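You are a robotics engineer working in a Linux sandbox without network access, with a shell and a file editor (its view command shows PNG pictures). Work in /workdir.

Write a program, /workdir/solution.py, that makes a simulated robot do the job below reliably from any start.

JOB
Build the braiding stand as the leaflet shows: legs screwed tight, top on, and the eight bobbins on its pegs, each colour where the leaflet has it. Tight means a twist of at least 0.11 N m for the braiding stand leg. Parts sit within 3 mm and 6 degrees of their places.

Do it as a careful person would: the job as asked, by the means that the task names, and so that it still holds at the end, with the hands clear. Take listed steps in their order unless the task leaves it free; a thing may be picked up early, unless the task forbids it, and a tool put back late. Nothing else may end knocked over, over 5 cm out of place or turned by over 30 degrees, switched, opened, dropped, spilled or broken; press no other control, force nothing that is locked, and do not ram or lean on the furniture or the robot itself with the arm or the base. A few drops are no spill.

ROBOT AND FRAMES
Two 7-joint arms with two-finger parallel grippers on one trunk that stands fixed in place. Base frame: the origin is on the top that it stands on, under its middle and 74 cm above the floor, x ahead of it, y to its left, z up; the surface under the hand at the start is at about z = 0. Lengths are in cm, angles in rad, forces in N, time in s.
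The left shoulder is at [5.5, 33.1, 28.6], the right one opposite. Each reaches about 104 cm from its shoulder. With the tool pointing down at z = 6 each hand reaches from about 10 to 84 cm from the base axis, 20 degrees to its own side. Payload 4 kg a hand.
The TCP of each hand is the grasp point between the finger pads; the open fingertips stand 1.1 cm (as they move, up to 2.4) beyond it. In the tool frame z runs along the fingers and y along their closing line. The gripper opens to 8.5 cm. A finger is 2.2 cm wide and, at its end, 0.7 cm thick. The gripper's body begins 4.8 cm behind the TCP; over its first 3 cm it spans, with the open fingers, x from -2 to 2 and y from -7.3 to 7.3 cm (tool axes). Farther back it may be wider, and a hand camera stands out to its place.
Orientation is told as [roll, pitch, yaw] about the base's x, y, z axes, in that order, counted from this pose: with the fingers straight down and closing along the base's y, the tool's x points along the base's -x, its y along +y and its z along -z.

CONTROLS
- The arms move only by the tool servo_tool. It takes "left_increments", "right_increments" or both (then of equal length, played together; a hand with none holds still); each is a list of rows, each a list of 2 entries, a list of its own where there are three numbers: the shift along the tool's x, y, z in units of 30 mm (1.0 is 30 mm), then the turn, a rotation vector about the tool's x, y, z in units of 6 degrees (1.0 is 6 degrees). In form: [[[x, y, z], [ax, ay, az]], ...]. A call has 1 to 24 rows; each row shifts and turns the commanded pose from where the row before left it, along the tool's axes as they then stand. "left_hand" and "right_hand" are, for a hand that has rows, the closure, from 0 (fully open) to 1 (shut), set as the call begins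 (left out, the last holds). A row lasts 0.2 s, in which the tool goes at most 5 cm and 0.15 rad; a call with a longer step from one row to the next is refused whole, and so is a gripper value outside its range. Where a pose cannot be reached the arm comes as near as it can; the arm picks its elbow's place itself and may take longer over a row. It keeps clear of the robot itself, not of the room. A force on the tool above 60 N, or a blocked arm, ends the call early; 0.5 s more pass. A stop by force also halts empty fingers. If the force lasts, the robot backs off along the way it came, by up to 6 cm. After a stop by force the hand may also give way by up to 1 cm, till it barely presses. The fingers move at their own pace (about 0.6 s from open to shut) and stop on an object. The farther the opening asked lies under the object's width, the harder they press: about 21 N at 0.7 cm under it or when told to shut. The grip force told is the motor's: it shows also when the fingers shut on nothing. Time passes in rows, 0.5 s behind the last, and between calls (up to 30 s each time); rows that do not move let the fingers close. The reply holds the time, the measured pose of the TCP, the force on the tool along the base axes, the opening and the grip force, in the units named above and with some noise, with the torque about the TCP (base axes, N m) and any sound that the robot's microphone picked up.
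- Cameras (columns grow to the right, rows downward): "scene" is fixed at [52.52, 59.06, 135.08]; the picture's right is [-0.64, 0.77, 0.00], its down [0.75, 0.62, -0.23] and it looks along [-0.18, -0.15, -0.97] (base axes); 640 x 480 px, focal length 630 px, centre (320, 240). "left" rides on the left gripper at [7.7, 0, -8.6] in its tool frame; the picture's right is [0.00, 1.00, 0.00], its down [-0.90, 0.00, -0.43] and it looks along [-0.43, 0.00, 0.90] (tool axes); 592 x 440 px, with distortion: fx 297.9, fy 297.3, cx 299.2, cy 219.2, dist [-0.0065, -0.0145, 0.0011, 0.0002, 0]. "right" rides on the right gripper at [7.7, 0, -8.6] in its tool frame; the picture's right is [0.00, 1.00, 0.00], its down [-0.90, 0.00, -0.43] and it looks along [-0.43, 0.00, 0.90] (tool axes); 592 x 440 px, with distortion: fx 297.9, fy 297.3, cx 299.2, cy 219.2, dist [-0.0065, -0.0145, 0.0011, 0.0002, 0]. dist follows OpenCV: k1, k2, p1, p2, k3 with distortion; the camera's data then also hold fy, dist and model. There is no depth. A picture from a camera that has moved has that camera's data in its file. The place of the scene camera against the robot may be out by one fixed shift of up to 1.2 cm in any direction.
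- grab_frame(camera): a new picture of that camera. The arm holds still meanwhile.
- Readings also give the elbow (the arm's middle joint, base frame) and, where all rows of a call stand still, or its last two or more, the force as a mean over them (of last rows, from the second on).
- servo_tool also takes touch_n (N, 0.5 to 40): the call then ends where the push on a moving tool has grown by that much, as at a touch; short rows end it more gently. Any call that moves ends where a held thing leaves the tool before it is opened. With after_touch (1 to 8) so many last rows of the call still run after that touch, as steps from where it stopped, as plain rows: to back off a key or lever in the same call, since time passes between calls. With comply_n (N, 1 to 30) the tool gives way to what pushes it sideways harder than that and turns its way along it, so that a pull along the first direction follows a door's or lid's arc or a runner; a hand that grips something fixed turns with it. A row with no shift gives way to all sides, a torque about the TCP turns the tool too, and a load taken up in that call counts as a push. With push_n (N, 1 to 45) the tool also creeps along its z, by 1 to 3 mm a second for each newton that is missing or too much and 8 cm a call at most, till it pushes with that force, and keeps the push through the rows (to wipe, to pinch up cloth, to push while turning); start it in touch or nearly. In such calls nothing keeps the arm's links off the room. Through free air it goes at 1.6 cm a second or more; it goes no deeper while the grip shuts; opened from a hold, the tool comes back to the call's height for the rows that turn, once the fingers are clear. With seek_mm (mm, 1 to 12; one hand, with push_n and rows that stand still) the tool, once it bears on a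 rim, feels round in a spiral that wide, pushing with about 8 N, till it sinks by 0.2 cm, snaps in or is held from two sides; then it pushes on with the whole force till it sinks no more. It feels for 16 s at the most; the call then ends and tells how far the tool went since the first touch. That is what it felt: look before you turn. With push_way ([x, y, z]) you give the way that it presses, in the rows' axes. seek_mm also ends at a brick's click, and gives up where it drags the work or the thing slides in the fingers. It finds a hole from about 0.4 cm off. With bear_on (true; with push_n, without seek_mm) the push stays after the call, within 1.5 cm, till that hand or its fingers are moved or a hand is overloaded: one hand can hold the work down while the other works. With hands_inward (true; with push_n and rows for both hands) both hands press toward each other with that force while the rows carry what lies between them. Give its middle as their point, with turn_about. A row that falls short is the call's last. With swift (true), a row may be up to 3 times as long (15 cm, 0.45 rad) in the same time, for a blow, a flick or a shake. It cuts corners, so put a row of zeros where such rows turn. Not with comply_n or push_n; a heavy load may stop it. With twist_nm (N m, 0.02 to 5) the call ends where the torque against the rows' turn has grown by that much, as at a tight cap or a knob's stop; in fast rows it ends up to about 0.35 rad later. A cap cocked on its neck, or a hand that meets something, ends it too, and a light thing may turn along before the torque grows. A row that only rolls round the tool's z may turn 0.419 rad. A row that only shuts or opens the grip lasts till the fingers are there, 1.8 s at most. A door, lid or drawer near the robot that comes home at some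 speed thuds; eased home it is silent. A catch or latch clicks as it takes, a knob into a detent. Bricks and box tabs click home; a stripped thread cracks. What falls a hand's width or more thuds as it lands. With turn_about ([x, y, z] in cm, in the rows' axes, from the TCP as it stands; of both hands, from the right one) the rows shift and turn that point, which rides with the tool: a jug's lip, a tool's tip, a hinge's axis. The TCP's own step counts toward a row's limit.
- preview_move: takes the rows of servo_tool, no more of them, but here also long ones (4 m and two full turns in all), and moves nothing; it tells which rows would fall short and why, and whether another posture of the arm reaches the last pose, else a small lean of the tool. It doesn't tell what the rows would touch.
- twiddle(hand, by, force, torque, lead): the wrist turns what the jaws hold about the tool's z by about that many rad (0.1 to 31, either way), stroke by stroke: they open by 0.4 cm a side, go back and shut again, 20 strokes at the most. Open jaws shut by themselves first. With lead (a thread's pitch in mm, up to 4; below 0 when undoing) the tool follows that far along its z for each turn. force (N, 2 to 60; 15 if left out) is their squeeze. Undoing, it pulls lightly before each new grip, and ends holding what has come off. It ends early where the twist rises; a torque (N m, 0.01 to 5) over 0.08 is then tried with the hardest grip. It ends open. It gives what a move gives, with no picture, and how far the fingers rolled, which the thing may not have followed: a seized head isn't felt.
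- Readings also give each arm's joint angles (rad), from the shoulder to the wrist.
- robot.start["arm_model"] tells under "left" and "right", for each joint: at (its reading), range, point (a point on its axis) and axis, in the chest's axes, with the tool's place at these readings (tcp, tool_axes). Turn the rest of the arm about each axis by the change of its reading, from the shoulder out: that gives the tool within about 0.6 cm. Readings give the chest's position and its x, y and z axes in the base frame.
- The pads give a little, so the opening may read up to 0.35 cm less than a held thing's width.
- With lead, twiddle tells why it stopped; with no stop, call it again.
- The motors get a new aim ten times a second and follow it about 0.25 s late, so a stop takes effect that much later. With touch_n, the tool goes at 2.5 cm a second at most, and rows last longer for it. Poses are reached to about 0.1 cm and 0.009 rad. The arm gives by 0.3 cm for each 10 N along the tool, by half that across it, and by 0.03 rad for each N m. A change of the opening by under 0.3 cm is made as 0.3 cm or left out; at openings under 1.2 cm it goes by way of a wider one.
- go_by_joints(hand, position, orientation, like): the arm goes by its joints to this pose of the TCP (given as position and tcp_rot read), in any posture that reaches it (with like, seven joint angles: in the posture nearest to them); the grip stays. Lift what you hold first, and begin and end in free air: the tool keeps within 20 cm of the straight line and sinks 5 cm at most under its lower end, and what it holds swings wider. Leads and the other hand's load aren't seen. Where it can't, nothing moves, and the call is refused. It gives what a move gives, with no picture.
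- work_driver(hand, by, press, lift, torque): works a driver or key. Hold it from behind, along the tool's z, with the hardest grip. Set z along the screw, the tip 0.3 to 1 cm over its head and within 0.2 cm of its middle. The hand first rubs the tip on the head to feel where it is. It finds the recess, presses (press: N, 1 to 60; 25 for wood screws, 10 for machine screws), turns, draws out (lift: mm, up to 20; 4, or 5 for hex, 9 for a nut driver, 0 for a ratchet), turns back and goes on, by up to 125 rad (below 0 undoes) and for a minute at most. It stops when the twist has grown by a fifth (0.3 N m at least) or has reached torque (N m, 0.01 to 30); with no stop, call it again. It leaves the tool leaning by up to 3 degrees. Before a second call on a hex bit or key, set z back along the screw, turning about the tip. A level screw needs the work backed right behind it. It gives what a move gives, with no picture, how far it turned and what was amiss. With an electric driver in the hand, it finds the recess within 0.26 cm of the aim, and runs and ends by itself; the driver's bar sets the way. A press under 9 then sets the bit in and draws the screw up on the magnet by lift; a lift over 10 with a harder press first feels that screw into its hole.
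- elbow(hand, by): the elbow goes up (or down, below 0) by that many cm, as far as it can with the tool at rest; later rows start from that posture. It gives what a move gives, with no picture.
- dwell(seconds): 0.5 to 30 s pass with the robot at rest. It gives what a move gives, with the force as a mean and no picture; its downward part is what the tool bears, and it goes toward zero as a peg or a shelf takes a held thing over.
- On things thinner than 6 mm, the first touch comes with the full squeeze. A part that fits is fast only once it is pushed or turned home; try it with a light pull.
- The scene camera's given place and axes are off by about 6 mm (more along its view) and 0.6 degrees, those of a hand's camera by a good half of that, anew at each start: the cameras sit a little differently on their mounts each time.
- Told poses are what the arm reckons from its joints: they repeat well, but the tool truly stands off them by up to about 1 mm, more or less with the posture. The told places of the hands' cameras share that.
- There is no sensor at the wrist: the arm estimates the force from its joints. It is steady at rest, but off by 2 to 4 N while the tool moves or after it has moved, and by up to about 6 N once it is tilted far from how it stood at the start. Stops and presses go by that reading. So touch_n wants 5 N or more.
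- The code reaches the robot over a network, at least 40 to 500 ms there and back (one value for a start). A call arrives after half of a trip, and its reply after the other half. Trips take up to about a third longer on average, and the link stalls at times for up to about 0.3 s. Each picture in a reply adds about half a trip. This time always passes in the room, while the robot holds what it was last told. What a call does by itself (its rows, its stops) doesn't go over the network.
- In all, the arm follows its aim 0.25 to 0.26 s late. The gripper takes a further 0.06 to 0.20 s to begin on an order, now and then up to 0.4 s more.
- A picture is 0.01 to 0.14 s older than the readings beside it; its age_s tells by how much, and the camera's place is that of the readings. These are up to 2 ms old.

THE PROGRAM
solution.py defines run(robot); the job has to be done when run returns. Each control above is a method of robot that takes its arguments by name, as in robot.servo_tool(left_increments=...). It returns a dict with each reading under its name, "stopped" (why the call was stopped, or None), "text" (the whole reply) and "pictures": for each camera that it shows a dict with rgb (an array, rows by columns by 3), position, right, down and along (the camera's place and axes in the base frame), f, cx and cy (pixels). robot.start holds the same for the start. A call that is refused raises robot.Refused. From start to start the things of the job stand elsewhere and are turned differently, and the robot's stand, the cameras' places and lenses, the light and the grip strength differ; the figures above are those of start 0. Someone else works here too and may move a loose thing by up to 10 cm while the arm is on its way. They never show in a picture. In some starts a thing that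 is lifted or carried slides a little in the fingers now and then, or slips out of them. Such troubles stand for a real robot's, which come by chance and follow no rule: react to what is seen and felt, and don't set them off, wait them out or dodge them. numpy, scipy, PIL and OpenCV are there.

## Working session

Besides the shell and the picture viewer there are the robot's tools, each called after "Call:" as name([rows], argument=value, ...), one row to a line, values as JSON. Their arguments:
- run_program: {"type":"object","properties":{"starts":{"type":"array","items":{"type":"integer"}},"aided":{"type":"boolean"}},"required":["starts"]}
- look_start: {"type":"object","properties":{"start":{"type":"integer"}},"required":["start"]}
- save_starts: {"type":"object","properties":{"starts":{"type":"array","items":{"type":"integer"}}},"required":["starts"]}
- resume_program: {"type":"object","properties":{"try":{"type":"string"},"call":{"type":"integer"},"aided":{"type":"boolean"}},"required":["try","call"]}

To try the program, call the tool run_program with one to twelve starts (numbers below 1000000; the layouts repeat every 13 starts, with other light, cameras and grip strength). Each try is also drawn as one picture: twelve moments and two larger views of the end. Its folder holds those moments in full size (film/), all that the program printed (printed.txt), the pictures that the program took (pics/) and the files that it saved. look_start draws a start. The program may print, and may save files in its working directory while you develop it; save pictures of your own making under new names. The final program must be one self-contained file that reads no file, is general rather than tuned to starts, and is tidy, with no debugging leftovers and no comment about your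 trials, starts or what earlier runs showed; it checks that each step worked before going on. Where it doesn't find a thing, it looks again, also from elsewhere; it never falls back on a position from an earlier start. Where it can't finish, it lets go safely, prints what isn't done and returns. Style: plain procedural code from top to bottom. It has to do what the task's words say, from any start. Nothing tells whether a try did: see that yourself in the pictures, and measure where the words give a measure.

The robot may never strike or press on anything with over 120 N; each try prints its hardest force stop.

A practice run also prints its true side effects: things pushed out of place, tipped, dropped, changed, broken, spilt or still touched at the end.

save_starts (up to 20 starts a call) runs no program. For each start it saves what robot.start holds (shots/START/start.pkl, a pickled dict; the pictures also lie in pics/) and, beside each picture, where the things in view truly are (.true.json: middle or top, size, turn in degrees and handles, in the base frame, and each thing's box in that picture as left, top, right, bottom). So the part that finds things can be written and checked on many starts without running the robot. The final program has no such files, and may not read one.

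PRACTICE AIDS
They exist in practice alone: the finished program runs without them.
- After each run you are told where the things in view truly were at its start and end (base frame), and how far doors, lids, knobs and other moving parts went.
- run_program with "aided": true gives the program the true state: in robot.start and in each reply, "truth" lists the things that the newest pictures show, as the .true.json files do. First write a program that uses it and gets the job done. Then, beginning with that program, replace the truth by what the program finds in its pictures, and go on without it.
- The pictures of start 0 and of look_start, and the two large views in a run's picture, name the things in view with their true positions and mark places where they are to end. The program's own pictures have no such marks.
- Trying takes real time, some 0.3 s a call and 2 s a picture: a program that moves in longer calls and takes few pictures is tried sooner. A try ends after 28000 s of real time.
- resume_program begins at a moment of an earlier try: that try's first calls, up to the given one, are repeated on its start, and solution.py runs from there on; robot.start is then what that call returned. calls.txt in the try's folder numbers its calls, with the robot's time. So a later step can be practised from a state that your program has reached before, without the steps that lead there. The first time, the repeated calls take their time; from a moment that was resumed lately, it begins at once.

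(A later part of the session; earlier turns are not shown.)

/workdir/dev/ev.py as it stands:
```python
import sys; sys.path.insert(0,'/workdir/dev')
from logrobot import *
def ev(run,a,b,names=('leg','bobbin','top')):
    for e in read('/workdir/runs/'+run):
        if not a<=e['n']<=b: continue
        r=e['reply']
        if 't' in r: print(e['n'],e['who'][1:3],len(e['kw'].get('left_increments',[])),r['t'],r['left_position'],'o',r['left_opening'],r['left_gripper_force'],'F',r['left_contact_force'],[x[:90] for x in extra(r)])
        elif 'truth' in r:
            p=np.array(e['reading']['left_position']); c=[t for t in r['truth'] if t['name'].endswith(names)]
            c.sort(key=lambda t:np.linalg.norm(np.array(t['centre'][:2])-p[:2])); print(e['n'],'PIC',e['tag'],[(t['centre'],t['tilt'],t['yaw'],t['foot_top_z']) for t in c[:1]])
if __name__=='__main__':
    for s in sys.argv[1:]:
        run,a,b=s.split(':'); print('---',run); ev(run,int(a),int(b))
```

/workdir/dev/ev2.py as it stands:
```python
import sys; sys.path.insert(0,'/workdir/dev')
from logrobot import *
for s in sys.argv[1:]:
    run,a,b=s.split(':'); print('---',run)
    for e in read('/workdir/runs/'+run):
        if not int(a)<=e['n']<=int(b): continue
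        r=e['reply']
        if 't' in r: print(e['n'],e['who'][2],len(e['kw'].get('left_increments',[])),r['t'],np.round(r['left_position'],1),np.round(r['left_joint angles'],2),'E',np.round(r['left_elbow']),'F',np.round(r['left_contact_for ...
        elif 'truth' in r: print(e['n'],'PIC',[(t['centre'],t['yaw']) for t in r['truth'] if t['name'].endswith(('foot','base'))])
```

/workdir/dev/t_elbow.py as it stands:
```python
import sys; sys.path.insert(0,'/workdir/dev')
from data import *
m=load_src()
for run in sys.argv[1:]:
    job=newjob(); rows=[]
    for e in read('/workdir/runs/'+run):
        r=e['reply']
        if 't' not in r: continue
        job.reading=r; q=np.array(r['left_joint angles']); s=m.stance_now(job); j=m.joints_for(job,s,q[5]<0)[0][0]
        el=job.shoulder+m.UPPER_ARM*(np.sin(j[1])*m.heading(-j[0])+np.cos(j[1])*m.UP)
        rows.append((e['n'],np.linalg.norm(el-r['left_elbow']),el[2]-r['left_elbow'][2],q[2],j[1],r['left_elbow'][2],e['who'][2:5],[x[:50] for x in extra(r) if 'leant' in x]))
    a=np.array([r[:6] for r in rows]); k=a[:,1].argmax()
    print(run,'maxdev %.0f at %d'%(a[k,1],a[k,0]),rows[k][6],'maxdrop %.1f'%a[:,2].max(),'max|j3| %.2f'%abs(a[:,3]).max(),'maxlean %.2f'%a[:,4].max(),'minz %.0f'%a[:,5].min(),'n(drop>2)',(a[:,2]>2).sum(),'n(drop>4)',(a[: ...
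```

View /workdir/v/a.png

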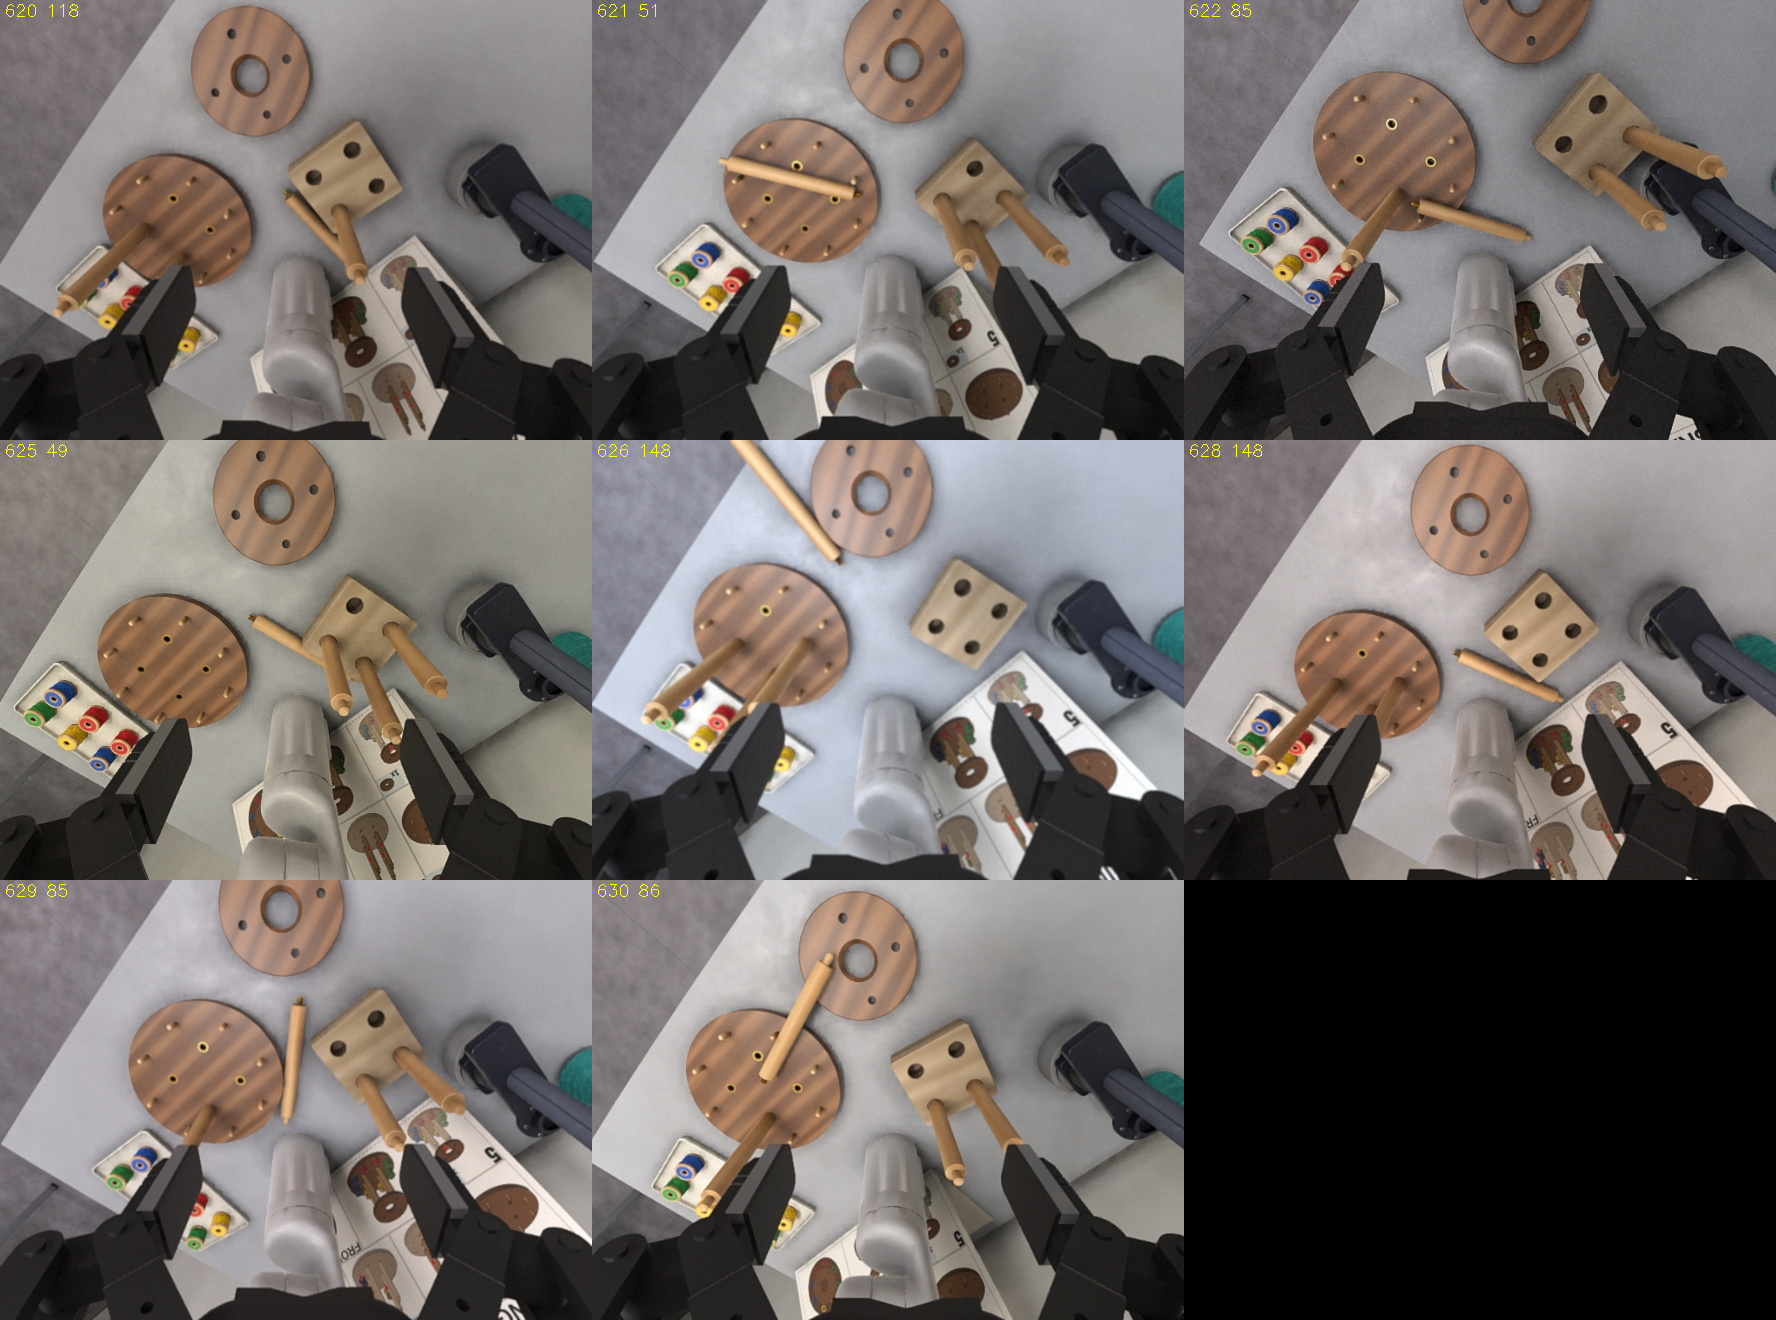

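```bash
cd /workdir; f(){ awk -v a=$2 -v b=$3 '{n=substr($1,2,length($1)-2)+0; if(n>=a&&n<=b) print}' runs/022_start$1/out.txt | grep -vE "bobbin (red|blue|green|yellow)|top wood|stock|twiddle|^\[[0-9]+\] leg wood.* 1\. *\]$" | cut -c1-190; }; echo 626; f 626 154 175; echo 630; f 630 91 112; python dev/ev.py 022_start630:92:104 | cut -c1-220; echo 621; grep -nE "load|Trouble" runs/022_start621/out.txt | head -24 | cut -c1-150
```

```text
626
[154] foot 0.67 1670 0.84 [29.54 35.14  0.  ] -0.3
[154] leg wood [0.81, 0.74, 0.73] tint 0.97 275 [39.68 17.5   1.21] [ 0.99 -0.13  0.01]
[154] choose [(np.float64(8.61), [48.03, 16.37, 2.58, -0.14, 0.83], False), (np.float64(-99.0), [48.3, 16.33, 1.07, -0.14, 1.95], True)]
[158] leg wood [0.68] tint 0.92 140 [39.99 17.46  1.18] [ 0.99 -0.13  0.01]
[163] choose [(np.float64(0.21), [34.04, 30.45, 19.88, 2.26, -0.73], False), (np.float64(-1.94), [34.04, 30.45, 19.88, 2.26, -0.73], True)]
[167] load 0.6 86 [-0.07  0.14 -0.25] [0.1 0.3]
[167] foot 0.68 480 0.85 [29.56 35.1   0.  ] -0.2
[171] load 0.62 82 [ 0.02 -0.02  0.07] [-0.3  0.2]
[171] foot 0.66 537 0.85 [29.56 35.09  0.  ] -0.3
[175] sunk 0.63 of 0.7250000000000001 [-1.0, 1.9, 3.4] True
630
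[91] foot 0.74 1335 0.85 [29.96 37.16  0.  ] 0.1
[91] leg wood [0.79, 0.78, 0.59] tint 0.98 339 [32.67 25.29  3.36] [ 0.21 -0.98 -0.07]
[91] choose [(np.float64(0.7), [9.88, 19.81, 18.51, 5.03, 0.17], False), (np.float64(-8.95), [9.88, 19.81, 18.51, 3.56, 0.35], True)]
[91] choose [(np.float64(1.02), [8.24, 13.6, 18.51, 4.82, 0.0], False), (np.float64(-8.8), [8.24, 13.6, 18.51, 3.07, 0.35], True)]
[91] choose [(np.float64(8.58), [34.42, 16.99, 4.09, -1.36, 0.91], False), (np.float64(8.79), [34.45, 16.84, 3.83, 1.78, -1.12], True)]
[96] leg wood [0.7] tint 0.92 119 [32.65 25.19  3.26] [ 0.2  -0.98 -0.07]
[102] Trouble in mount_leg: the leg did not come up with the hand
[102] == mount_leg (0,) 273.4
--- 022_start630
92 ['snd', 'set_opening'] 1 250.8 [19.11, 57.72, 32.05] o 4.45 0.1 F [-1.4, 0.9, 1.4] []
93 ['snd', 'follow'] 10 253.8 [50.33, 37.56, 26.66] o 4.45 0.0 F [-1.0, 0.9, 1.0] []
94 ['travel', 'take'] 0 257.3 [65.24, 39.06, 47.71] o 4.45 0.0 F [-0.4, 2.2, -0.9] []
95 ['snd', 'follow'] 14 261.9 [34.32, 16.86, 11.33] o 4.45 0.0 F [-1.2, 0.7, -0.1] []
96 PIC  [([31.8, 13.6, 0.8], 0, 109.0, [0.0, 1.6])]
97 ['snd', 'glide'] 2 263.6 [34.53, 16.76, 11.22] o 4.45 0.1 F [-0.7, 1.9, 0.0] []
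98 ['snd', 'glide'] 6 267.4 [34.44, 16.76, 3.59] o 4.45 0.0 F [0.5, 0.7, -0.3] []
99 ['snd', 'glide'] 2 268.7 [34.37, 16.67, 3.7] o 4.45 0.1 F [-1.0, 2.0, -0.4] []
100 ['snd', 'glide'] 2 269.9 [34.4, 16.76, 3.71] o 4.45 0.1 F [-1.0, 2.0, 0.9] []
101 ['snd', 'set_opening'] 1 271.3 [34.41, 16.76, 3.71] o 2.21 30.6 F [-1.1, 2.0, 1.0] []
102 ['snd', 'glide'] 6 273.4 [34.38, 16.73, 11.22] o 1.39 0.0 F [-0.5, 1.8, -0.9] ['stopped in row 6 (left hand): the held thing left the tool; the commanded pose is now the ']
103 ['snd', 'set_opening'] 1 274.6 [34.38, 16.73, 11.2] o 2.21 0.0 F [-0.6, 1.9, -1.0] []
104 ['snd', 'glide'] 3 276.0 [34.39, 16.72, 14.22] o 2.21 0.1 F [-0.7, 2.1, -1.6] []
621
46:[44] Trouble in mount_leg: the arm stopped on its way: the held thing left the tool (injected)
143:[67] Trouble in mount_leg: cannot find a leg
248:[89] Trouble in mount_leg: cannot find a leg
286:[113] load 0.56 96 [ 0.   -0.01  0.04] [-0.3  0.1]
288:[117] load 0.59 100 [-0.01 -0.01 -0.02] [0.1 0.5]
300:[144] load 0.64 86 [-0.1   0.04 -0.02] [-0.7  0.2]
302:[148] load 0.66 88 [ 0.02 -0.05 -0.02] [-0.4 -0.2]
313:[175] load 0.61 84 [0.14 0.01 0.16] [0.1 0. ]
315:[179] load 0.52 88 [0.06 0.07 0.08] [-0.7  0.2]
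318:[185] load 0.49 90 [0.29 0.08 0.17] [-0.5  0.1]
321:[191] load 0.44 99 [0.29 0.02 0.07] [-0.5 -0.5]
322:[191] Trouble in mount_leg: the leg is not in the fingers as it was
325:[194] load 0.51 90 [0.12 0.07 0.01] [-0.8  0.5]
327:[198] load 0.42 94 [-0.1  -0.03 -0.02] [-0.6  0.6]
328:[198] Trouble in mount_leg: the leg is not in the fingers as it was
331:[201] load 0.51 92 [ 0.02  0.01 -0.05] [-0.7  0.2]
333:[205] load 0.4 92 [0.01 0.05 0.15] [-0.4  0.6]
334:[205] Trouble in mount_leg: the leg is not in the fingers as it was
358:[223] Trouble in mount_leg: the hand cannot get at a leg
378:[238] Trouble in mount_leg: the hand cannot get at a leg
399:[250] Trouble in mount_leg: the hand cannot get at a leg
420:[262] Trouble in mount_leg: the hand cannot get at a leg
476:[285] Trouble in mount_leg: cannot find a leg
498:[300] Trouble in mount_leg: the hand cannot get at a leg
```

```bash
cd /workdir; grep -h -A1 "\] elbow [0-9]" runs/022_start62[0-6]/out.txt | grep -v "^--" | cut -c1-150 | head -16; grep -c "\] elbow [0-9]" runs/022_*/out.txt | cut -d: -f2 | xargs; python dev/t_elbow.py $(for s in 620 621 622 623 624 625 626 627 628 629 630 631; do echo 022_start$s; done) | cut -d']' -f2- ; tail -qn1 runs/022_*/out.txt
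```

```text
[59] elbow 5.0 [23.77, 43.04, 18.89] [1.108, -0.515, 1.178, 2.389, 0.55, 1.038, 1.724]
[60] elbow after [23.69, 42.98, 18.88] [0.501, -0.169, 0.916, 2.388, 0.169, 0.869, 2.309] None
[121] elbow 3.7 [20.03, 41.52, 33.36] [0.723, -0.545, 0.641, 2.046, 0.293, 1.587, -0.496]
[122] elbow after [20.1, 41.51, 33.32] [-0.003, -0.363, 0.319, 2.039, 0.115, 1.491, -0.04] None
[167] elbow 2.0 [20.29, 43.83, 33.13] [0.34, -0.457, 0.571, 2.047, 0.232, 1.482, -0.168]
[168] elbow after [20.26, 43.77, 33.13] [-0.12, -0.365, 0.337, 2.044, 0.11, 1.438, 0.094] None
[243] elbow 3.0 [18.71, 45.11, 33.33] [0.38, -0.517, 0.597, 2.051, 0.283, 1.522, -0.318]
[244] elbow after [18.73, 45.06, 33.32] [-0.295, -0.37, 0.281, 2.046, 0.103, 1.442, 0.089] None
[54] elbow 4.0 [20.01, 41.58, 33.31] [0.756, -0.559, 0.649, 2.047, 0.304, 1.593, -0.524]
[55] elbow after [20.05, 41.53, 33.3] [-0.052, -0.358, 0.293, 2.039, 0.105, 1.489, -0.017] None
[97] elbow 2.1 [7.81, 10.14, 35.95] [0.194, -0.36, -0.84, 1.841, -0.262, 1.552, 0.494]
[98] elbow after [7.83, 10.14, 35.95] [0.672, -0.237, -0.595, 1.847, -0.133, 1.499, 0.243] None
[220] elbow 3.3 [21.07, 37.47, 33.46] [0.932, -0.534, 0.609, 2.049, 0.274, 1.592, -0.482]
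[221] elbow after [21.1, 37.42, 33.47] [0.253, -0.375, 0.307, 2.042, 0.115, 1.51, -0.058] None
[272] elbow 2.2 [18.82, 45.03, 33.26] [0.255, -0.471, 0.557, 2.051, 0.243, 1.494, -0.223]
[273] elbow after [18.83, 45.01, 33.25] [-0.293, -0.367, 0.284, 2.046, 0.099, 1.44, 0.093] None
4 4 6 3 2 5 5 2 3 3 2 3
 maxdrop 15.9 max|j3| 1.18 maxlean 1.30 minz 40 n(drop>2) 8 n(drop>4) 5 []
 maxdrop 6.7 max|j3| 1.04 maxlean 1.24 minz 42 n(drop>2) 6 n(drop>4) 2 []
 maxdrop 15.8 max|j3| 1.22 maxlean 1.26 minz 41 n(drop>2) 10 n(drop>4) 3 []
 maxdrop 14.8 max|j3| 1.17 maxlean 1.17 minz 45 n(drop>2) 7 n(drop>4) 5 []
 maxdrop 7.0 max|j3| 1.14 maxlean 1.21 minz 43 n(drop>2) 6 n(drop>4) 4 []
 maxdrop 7.2 max|j3| 1.17 maxlean 1.29 minz 40 n(drop>2) 7 n(drop>4) 3 []
 maxdrop 15.5 max|j3| 1.45 maxlean 1.32 minz 39 n(drop>2) 13 n(drop>4) 7 []
 maxdrop 7.1 max|j3| 1.14 maxlean 1.26 minz 42 n(drop>2) 6 n(drop>4) 4 []
 maxdrop 6.8 max|j3| 1.09 maxlean 1.25 minz 42 n(drop>2) 9 n(drop>4) 2 []
 maxdrop 6.9 max|j3| 1.07 maxlean 1.23 minz 42 n(drop>2) 7 n(drop>4) 4 []
 maxdrop 22.7 max|j3| 1.21 maxlean 1.27 minz 41 n(drop>2) 6 n(drop>4) 5 []
 maxdrop 6.8 max|j3| 1.15 maxlean 1.30 minz 40 n(drop>2) 5 n(drop>4) 4 []
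END t=1209.6 calls=577 wall=2039
END t=1446.7 calls=835 wall=2721
END t=1156.8 calls=549 wall=1905
END t=1063.3 calls=432 wall=1739
END t=1131.9 calls=413 wall=1792
END t=1046.4 calls=485 wall=1736
END t=1083.4 calls=490 wall=1832
END t=1144.9 calls=475 wall=1914
END t=985.0 calls=472 wall=1738
END t=1202.5 calls=466 wall=1983
END t=621.5 calls=245 wall=979
END t=1008.2 calls=444 wall=1645
```

```bash
cd /workdir; export OMP_NUM_THREADS=1; python dev/ev2.py 022_start630:94:125 | cut -c1-170 | head -24; python dev/ev.py 022_start630:104:250 | grep PIC | head -3; sed -n '/did not come up/,$p' runs/022_start630/out.txt | grep -vE "bobbin (red|blue|green|yellow)|top wood|twiddle|^\[[0-9]+\] leg wood.* 1\. *\]$" | cut -c1-190 | head -30
```

```text
--- 022_start630
94 take 0 257.3 [65.2 39.1 47.7] [-0.09  0.06  0.02  2.08  0.03 -0.38 -0.03] E [ 9. 34. 71.] F [-0.  2. -1.] []
95 follow 14 261.9 [34.3 16.9 11.3] [ 0.81  1.05 -0.17  1.45 -2.65 -1.76  0.18] E [32.  7. 49.] F [-1.  1. -0.] []
96 PIC [([29.9, 37.2, 2.3], 90.0)]
97 glide 2 263.6 [34.5 16.8 11.2] [ 0.81  1.05 -0.17  1.45 -2.65 -1.75  0.17] E [32.  7. 50.] F [-1.  2.  0.] []
98 glide 6 267.4 [34.4 16.8  3.6] [ 0.81  1.2  -0.16  1.41 -2.63 -1.66  0.12] E [33.  5. 44.] F [ 0.  1. -0.] []
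99 glide 2 268.7 [34.4 16.7  3.7] [ 0.81  1.2  -0.17  1.4  -2.63 -1.66  0.13] E [33.  5. 44.] F [-1.  2. -0.] []
100 glide 2 269.9 [34.4 16.8  3.7] [ 0.81  1.2  -0.16  1.41 -2.63 -1.66  0.12] E [33.  5. 44.] F [-1.  2.  1.] []
101 set_opening 1 271.3 [34.4 16.8  3.7] [ 0.81  1.2  -0.16  1.41 -2.63 -1.66  0.12] E [33.  5. 44.] F [-1.  2.  1.] []
102 glide 6 273.4 [34.4 16.7 11.2] [ 0.8   1.05 -0.18  1.45 -2.64 -1.76  0.16] E [32.  7. 50.] F [-0.  2. -1.] ['stopped in row 6 (left hand): the held thing left the too
103 set_opening 1 274.6 [34.4 16.7 11.2] [ 0.8   1.05 -0.18  1.45 -2.64 -1.76  0.16] E [32.  7. 50.] F [-1.  2. -1.] []
104 glide 3 276.0 [34.4 16.7 14.2] [ 0.8   1.   -0.19  1.46 -2.64 -1.81  0.18] E [31.  8. 52.] F [-1.  2. -2.] []
105 follow 14 280.5 [65.3 39.  47.8] [-0.32  0.07 -0.23  2.07 -0.02 -0.38  0.03] E [ 9. 34. 71.] F [-0.  2.  0.] []
106 survey 0 284.0 [50.3 37.6 26.8] [-0.16  0.06 -0.06  2.08  0.01  0.48 -0.01] E [ 9. 34. 71.] F [-0.  1.  1.] []
107 follow 6 285.9 [30.1 39.5 32.1] [-0.23 -0.13  0.03  1.94  0.    1.34  0.  ] E [ 0. 32. 70.] F [-1. -0.  1.] []
108 set_opening 1 287.5 [30.2 39.5 32.1] [-0.23 -0.13  0.03  1.94  0.    1.34  0.  ] E [ 1. 32. 70.] F [-0. -0.  1.] []
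109 PIC [([29.9, 37.2, 2.3], 90.0)]
110 follow 9 290.6 [25.2 16.9 35.9] [ 0.23 -0.15 -0.37  1.81 -0.06  1.47  0.1 ] E [-0. 35. 70.] F [-1.  2.  2.] []
111 PIC [([29.9, 37.2, 2.3], 90.0)]
112 follow 6 293.1 [12.8 11.1 36.1] [ 0.45 -0.24 -0.59  1.84 -0.13  1.5   0.24] E [-3. 38. 69.] F [0. 1. 2.] []
113 PIC [([29.9, 37.2, 2.3], 90.0)]
114 follow 14 297.4 [19.2 42.3 33.2] [-0.16 -0.36  0.27  2.04  0.09  1.49 -0.01] E [-8. 31. 68.] F [-0. -0.  0.] []
115 follow 7 299.6 [17.1 58.7 32. ] [-0.42 -0.1   0.68  1.89  0.07  1.33 -0.09] E [ 2. 32. 70.] F [-1. -0.  3.] []
116 PIC [([29.9, 37.2, 2.3], 90.0)]
109 PIC  [([26.2, 40.8, 11.4], 0, -166.0, [1.1, 21.8])]
111 PIC  [([31.8, 13.6, 0.8], 0, 109.0, [0.0, 1.6])]
113 PIC  [([8.2, 13.6, 11.1], 0, 75.0, [0.8, 21.5])]
[102] Trouble in mount_leg: the leg did not come up with the hand
[102] == mount_leg (0,) 273.4
[116] foot 0.76 1347 0.86 [29.96 37.16  0.  ] 0.1
[116] leg wood [0.79, 0.79, 0.78] tint 0.97 286 [32.12 24.17  3.2 ] [ 0.3  -0.95 -0.06]
[116] stock [('leg', 1)] [('lw', [9.9, 19.8, 11.1], 1.0), ('lw', [8.2, 13.6, 11.1], 1.0), ('tw', [31.9, 13.6, 0.8], 1.0), ('by', [23.2, 65.4, 2.1], 1.0), ('by', [10.7, 57.5, 2.1], 1.0), ('bb
[116] choose [(np.float64(0.7), [9.87, 19.81, 18.5, 5.03, 0.17], False), (np.float64(-8.95), [9.87, 19.81, 18.5, 3.56, 0.35], True)]
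[116] choose [(np.float64(1.01), [8.22, 13.61, 18.5, 4.82, 0.0], False), (np.float64(-8.8), [8.22, 13.61, 18.5, 3.07, 0.35], True)]
[116] choose [(np.float64(8.53), [34.74, 15.87, 3.58, 1.88, -1.25], False), (np.float64(8.81), [34.73, 15.9, 3.68, 1.88, -1.18], True)]
[122] leg wood [0.72] tint 0.92 124 [32.09 23.96  3.2 ] [ 0.3  -0.95 -0.07]
[127] choose [(np.float64(-1.2), [34.32, 41.54, 20.07, 0.78, 0.46], False), (np.float64(0.23), [34.25, 40.09, 20.07, -0.9, 0.46], True)]
[127] Trouble in mount_leg: there is no clear way for the hand
[127] == mount_leg (0,) 332.7
[147] foot 0.76 1284 0.85 [29.96 37.17  0.  ] 0.1
[147] leg wood [0.8, 0.51, 0.8] tint 0.98 358 [32.18 24.11  3.18] [ 0.3  -0.95 -0.06]
[147] stock [('leg', 1)] [('lw', [9.9, 19.8, 11.1], 1.0), ('lw', [8.2, 13.6, 11.1], 1.0), ('tw', [31.9, 13.6, 0.8], 1.0), ('by', [23.3, 65.4, 2.1], 1.0), ('by', [10.8, 57.5, 2.1], 1.0), ('bb
[147] choose [(np.float64(0.7), [9.88, 19.81, 18.49, 5.03, 0.26], False), (np.float64(-8.95), [9.88, 19.81, 18.49, 3.56, 0.35], True)]
[147] choose [(np.float64(1.01), [8.23, 13.61, 18.49, 4.82, 0.0], False), (np.float64(-8.8), [8.23, 13.61, 18.49, 3.07, 0.35], True)]
[147] choose [(np.float64(8.58), [34.76, 15.79, 3.56, 1.87, -1.25], False), (np.float64(8.83), [34.75, 15.82, 3.65, 1.87, -1.18], True)]
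[153] leg wood [0.72] tint 0.92 119 [32.17 23.87  3.2 ] [ 0.3  -0.95 -0.07]
[158] choose [(np.float64(-1.2), [34.38, 41.61, 20.07, 0.78, 0.46], False), (np.float64(0.23), [34.31, 40.03, 20.07, -0.9, 0.46], True)]
[158] Trouble in mount_leg: there is no clear way for the hand
[158] == mount_leg (0,) 406.8
[163] choose [(np.float64(-1.2), [34.38, 41.61, 20.07, 0.78, 0.46], False), (np.float64(0.22), [32.81, 41.52, 20.07, 2.45, 0.46], True)]
[163] Trouble in mount_leg: there is no clear way for the hand
[163] == mount_leg (0,) 423.5
[187] foot 0.75 1317 0.85 [29.95 37.16  0.  ] 0.1
[187] leg wood [0.81, 0.8, 0.47] tint 0.98 330 [32.15 24.06  3.23] [ 0.3  -0.95 -0.06]
[187] stock [('leg', 1)] [('lw', [9.9, 19.8, 11.2], 1.0), ('lw', [8.2, 13.6, 11.2], 1.0), ('tw', [31.8, 13.6, 0.8], 1.0), ('by', [10.8, 57.5, 2.1], 1.0), ('by', [23.3, 65.4, 2.1], 1.0), ('bb
[187] choose [(np.float64(0.7), [9.87, 19.81, 18.51, 5.03, 0.17], False), (np.float64(-8.95), [9.87, 19.81, 18.51, 3.56, 0.35], True)]
[187] choose [(np.float64(1.01), [8.23, 13.61, 18.51, 4.82, 0.0], False), (np.float64(-8.8), [8.23, 13.61, 18.51, 3.07, 0.35], True)]
```

```bash
cd /workdir; ls; wc -l src/*; cat dev/build.py; cat dev/ed.py
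```

```text
dev
pics
runs
shots
solution.py
src
start0
v
  103 src/a_head.py
  269 src/b_plan.py
  131 src/c_move.py
  145 src/d_see.py
  293 src/e_find.py
  493 src/f_steps.py
 1434 total
import glob,sys,re
code=''.join(open(f).read().rstrip('\n')+'\n\n\n' for f in sorted(glob.glob('/workdir/src/*.py'))).rstrip('\n')+'\n'
mode=sys.argv[1] if len(sys.argv)>1 else 'dev'
if mode=='final':
    code=''.join(l for l in code.splitlines(True) if not l.rstrip().endswith('# dev'))
else:
    code+='''

_run=run
def run(robot):
    import sys,traceback; sys.path.insert(0,'/workdir/dev')
    import devrun; devrun.go(globals(),robot,%r)
'''%(sys.argv[2:],)
open('/workdir/solution.py','w').write(code); compile(code,'solution.py','exec'); print(len(code.splitlines()),'lines')
import dis,builtins,ast,types
g={}; exec(compile(code,'s','exec'),g); used=set()
def walk(c):
    for i in dis.get_instructions(c):
        if i.opname in('LOAD_GLOBAL','LOAD_NAME'):
            used.add(i.argval)
            if i.argval not in g and not hasattr(builtins,i.argval) and i.argval!='__name__': print('UNDEFINED',i.argval,'in',c.co_name)
    for k in c.co_consts:
        if isinstance(k,types.CodeType): walk(k)
walk(compile(code,'s','exec')); print('unused:',[k for k in g if k not in used and not k.startswith('__') and k!='run'])
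names=[n.name for n in ast.parse(code).body if isinstance(n,ast.FunctionDef)]; print('twice:',{n for n in names if names.count(n)>1}-{'run'})
for f in ast.parse(code).body:
    if isinstance(f,ast.FunctionDef):
        loc={n.id for n in ast.walk(f) if isinstance(n,ast.Name) and isinstance(n.ctx,ast.Store)}|{a.arg for a in f.args.args}
        called={n.func.id for n in ast.walk(f) if isinstance(n,ast.Call) and isinstance(n.func,ast.Name)}
        if loc&called&set(names): print('SHADOW',f.name,loc&called&set(names))
def sub(f,a,b):
    s=open('/workdir/src/'+f).read(); assert s.count(a)==1,(f,a,s.count(a)); open('/workdir/src/'+f,'w').write(s.replace(a,b))
def fn(f,name,new):
    import re
    s=open('/workdir/src/'+f).read(); m=re.search(r'^def %s\(.*?(?=^\n\n(?:def |# -|class )|\Z)'%name,s,re.S|re.M); assert m,name
    open('/workdir/src/'+f,'w').write(s[:m.start()]+new.strip('\n')+'\n'+s[m.end():])
```

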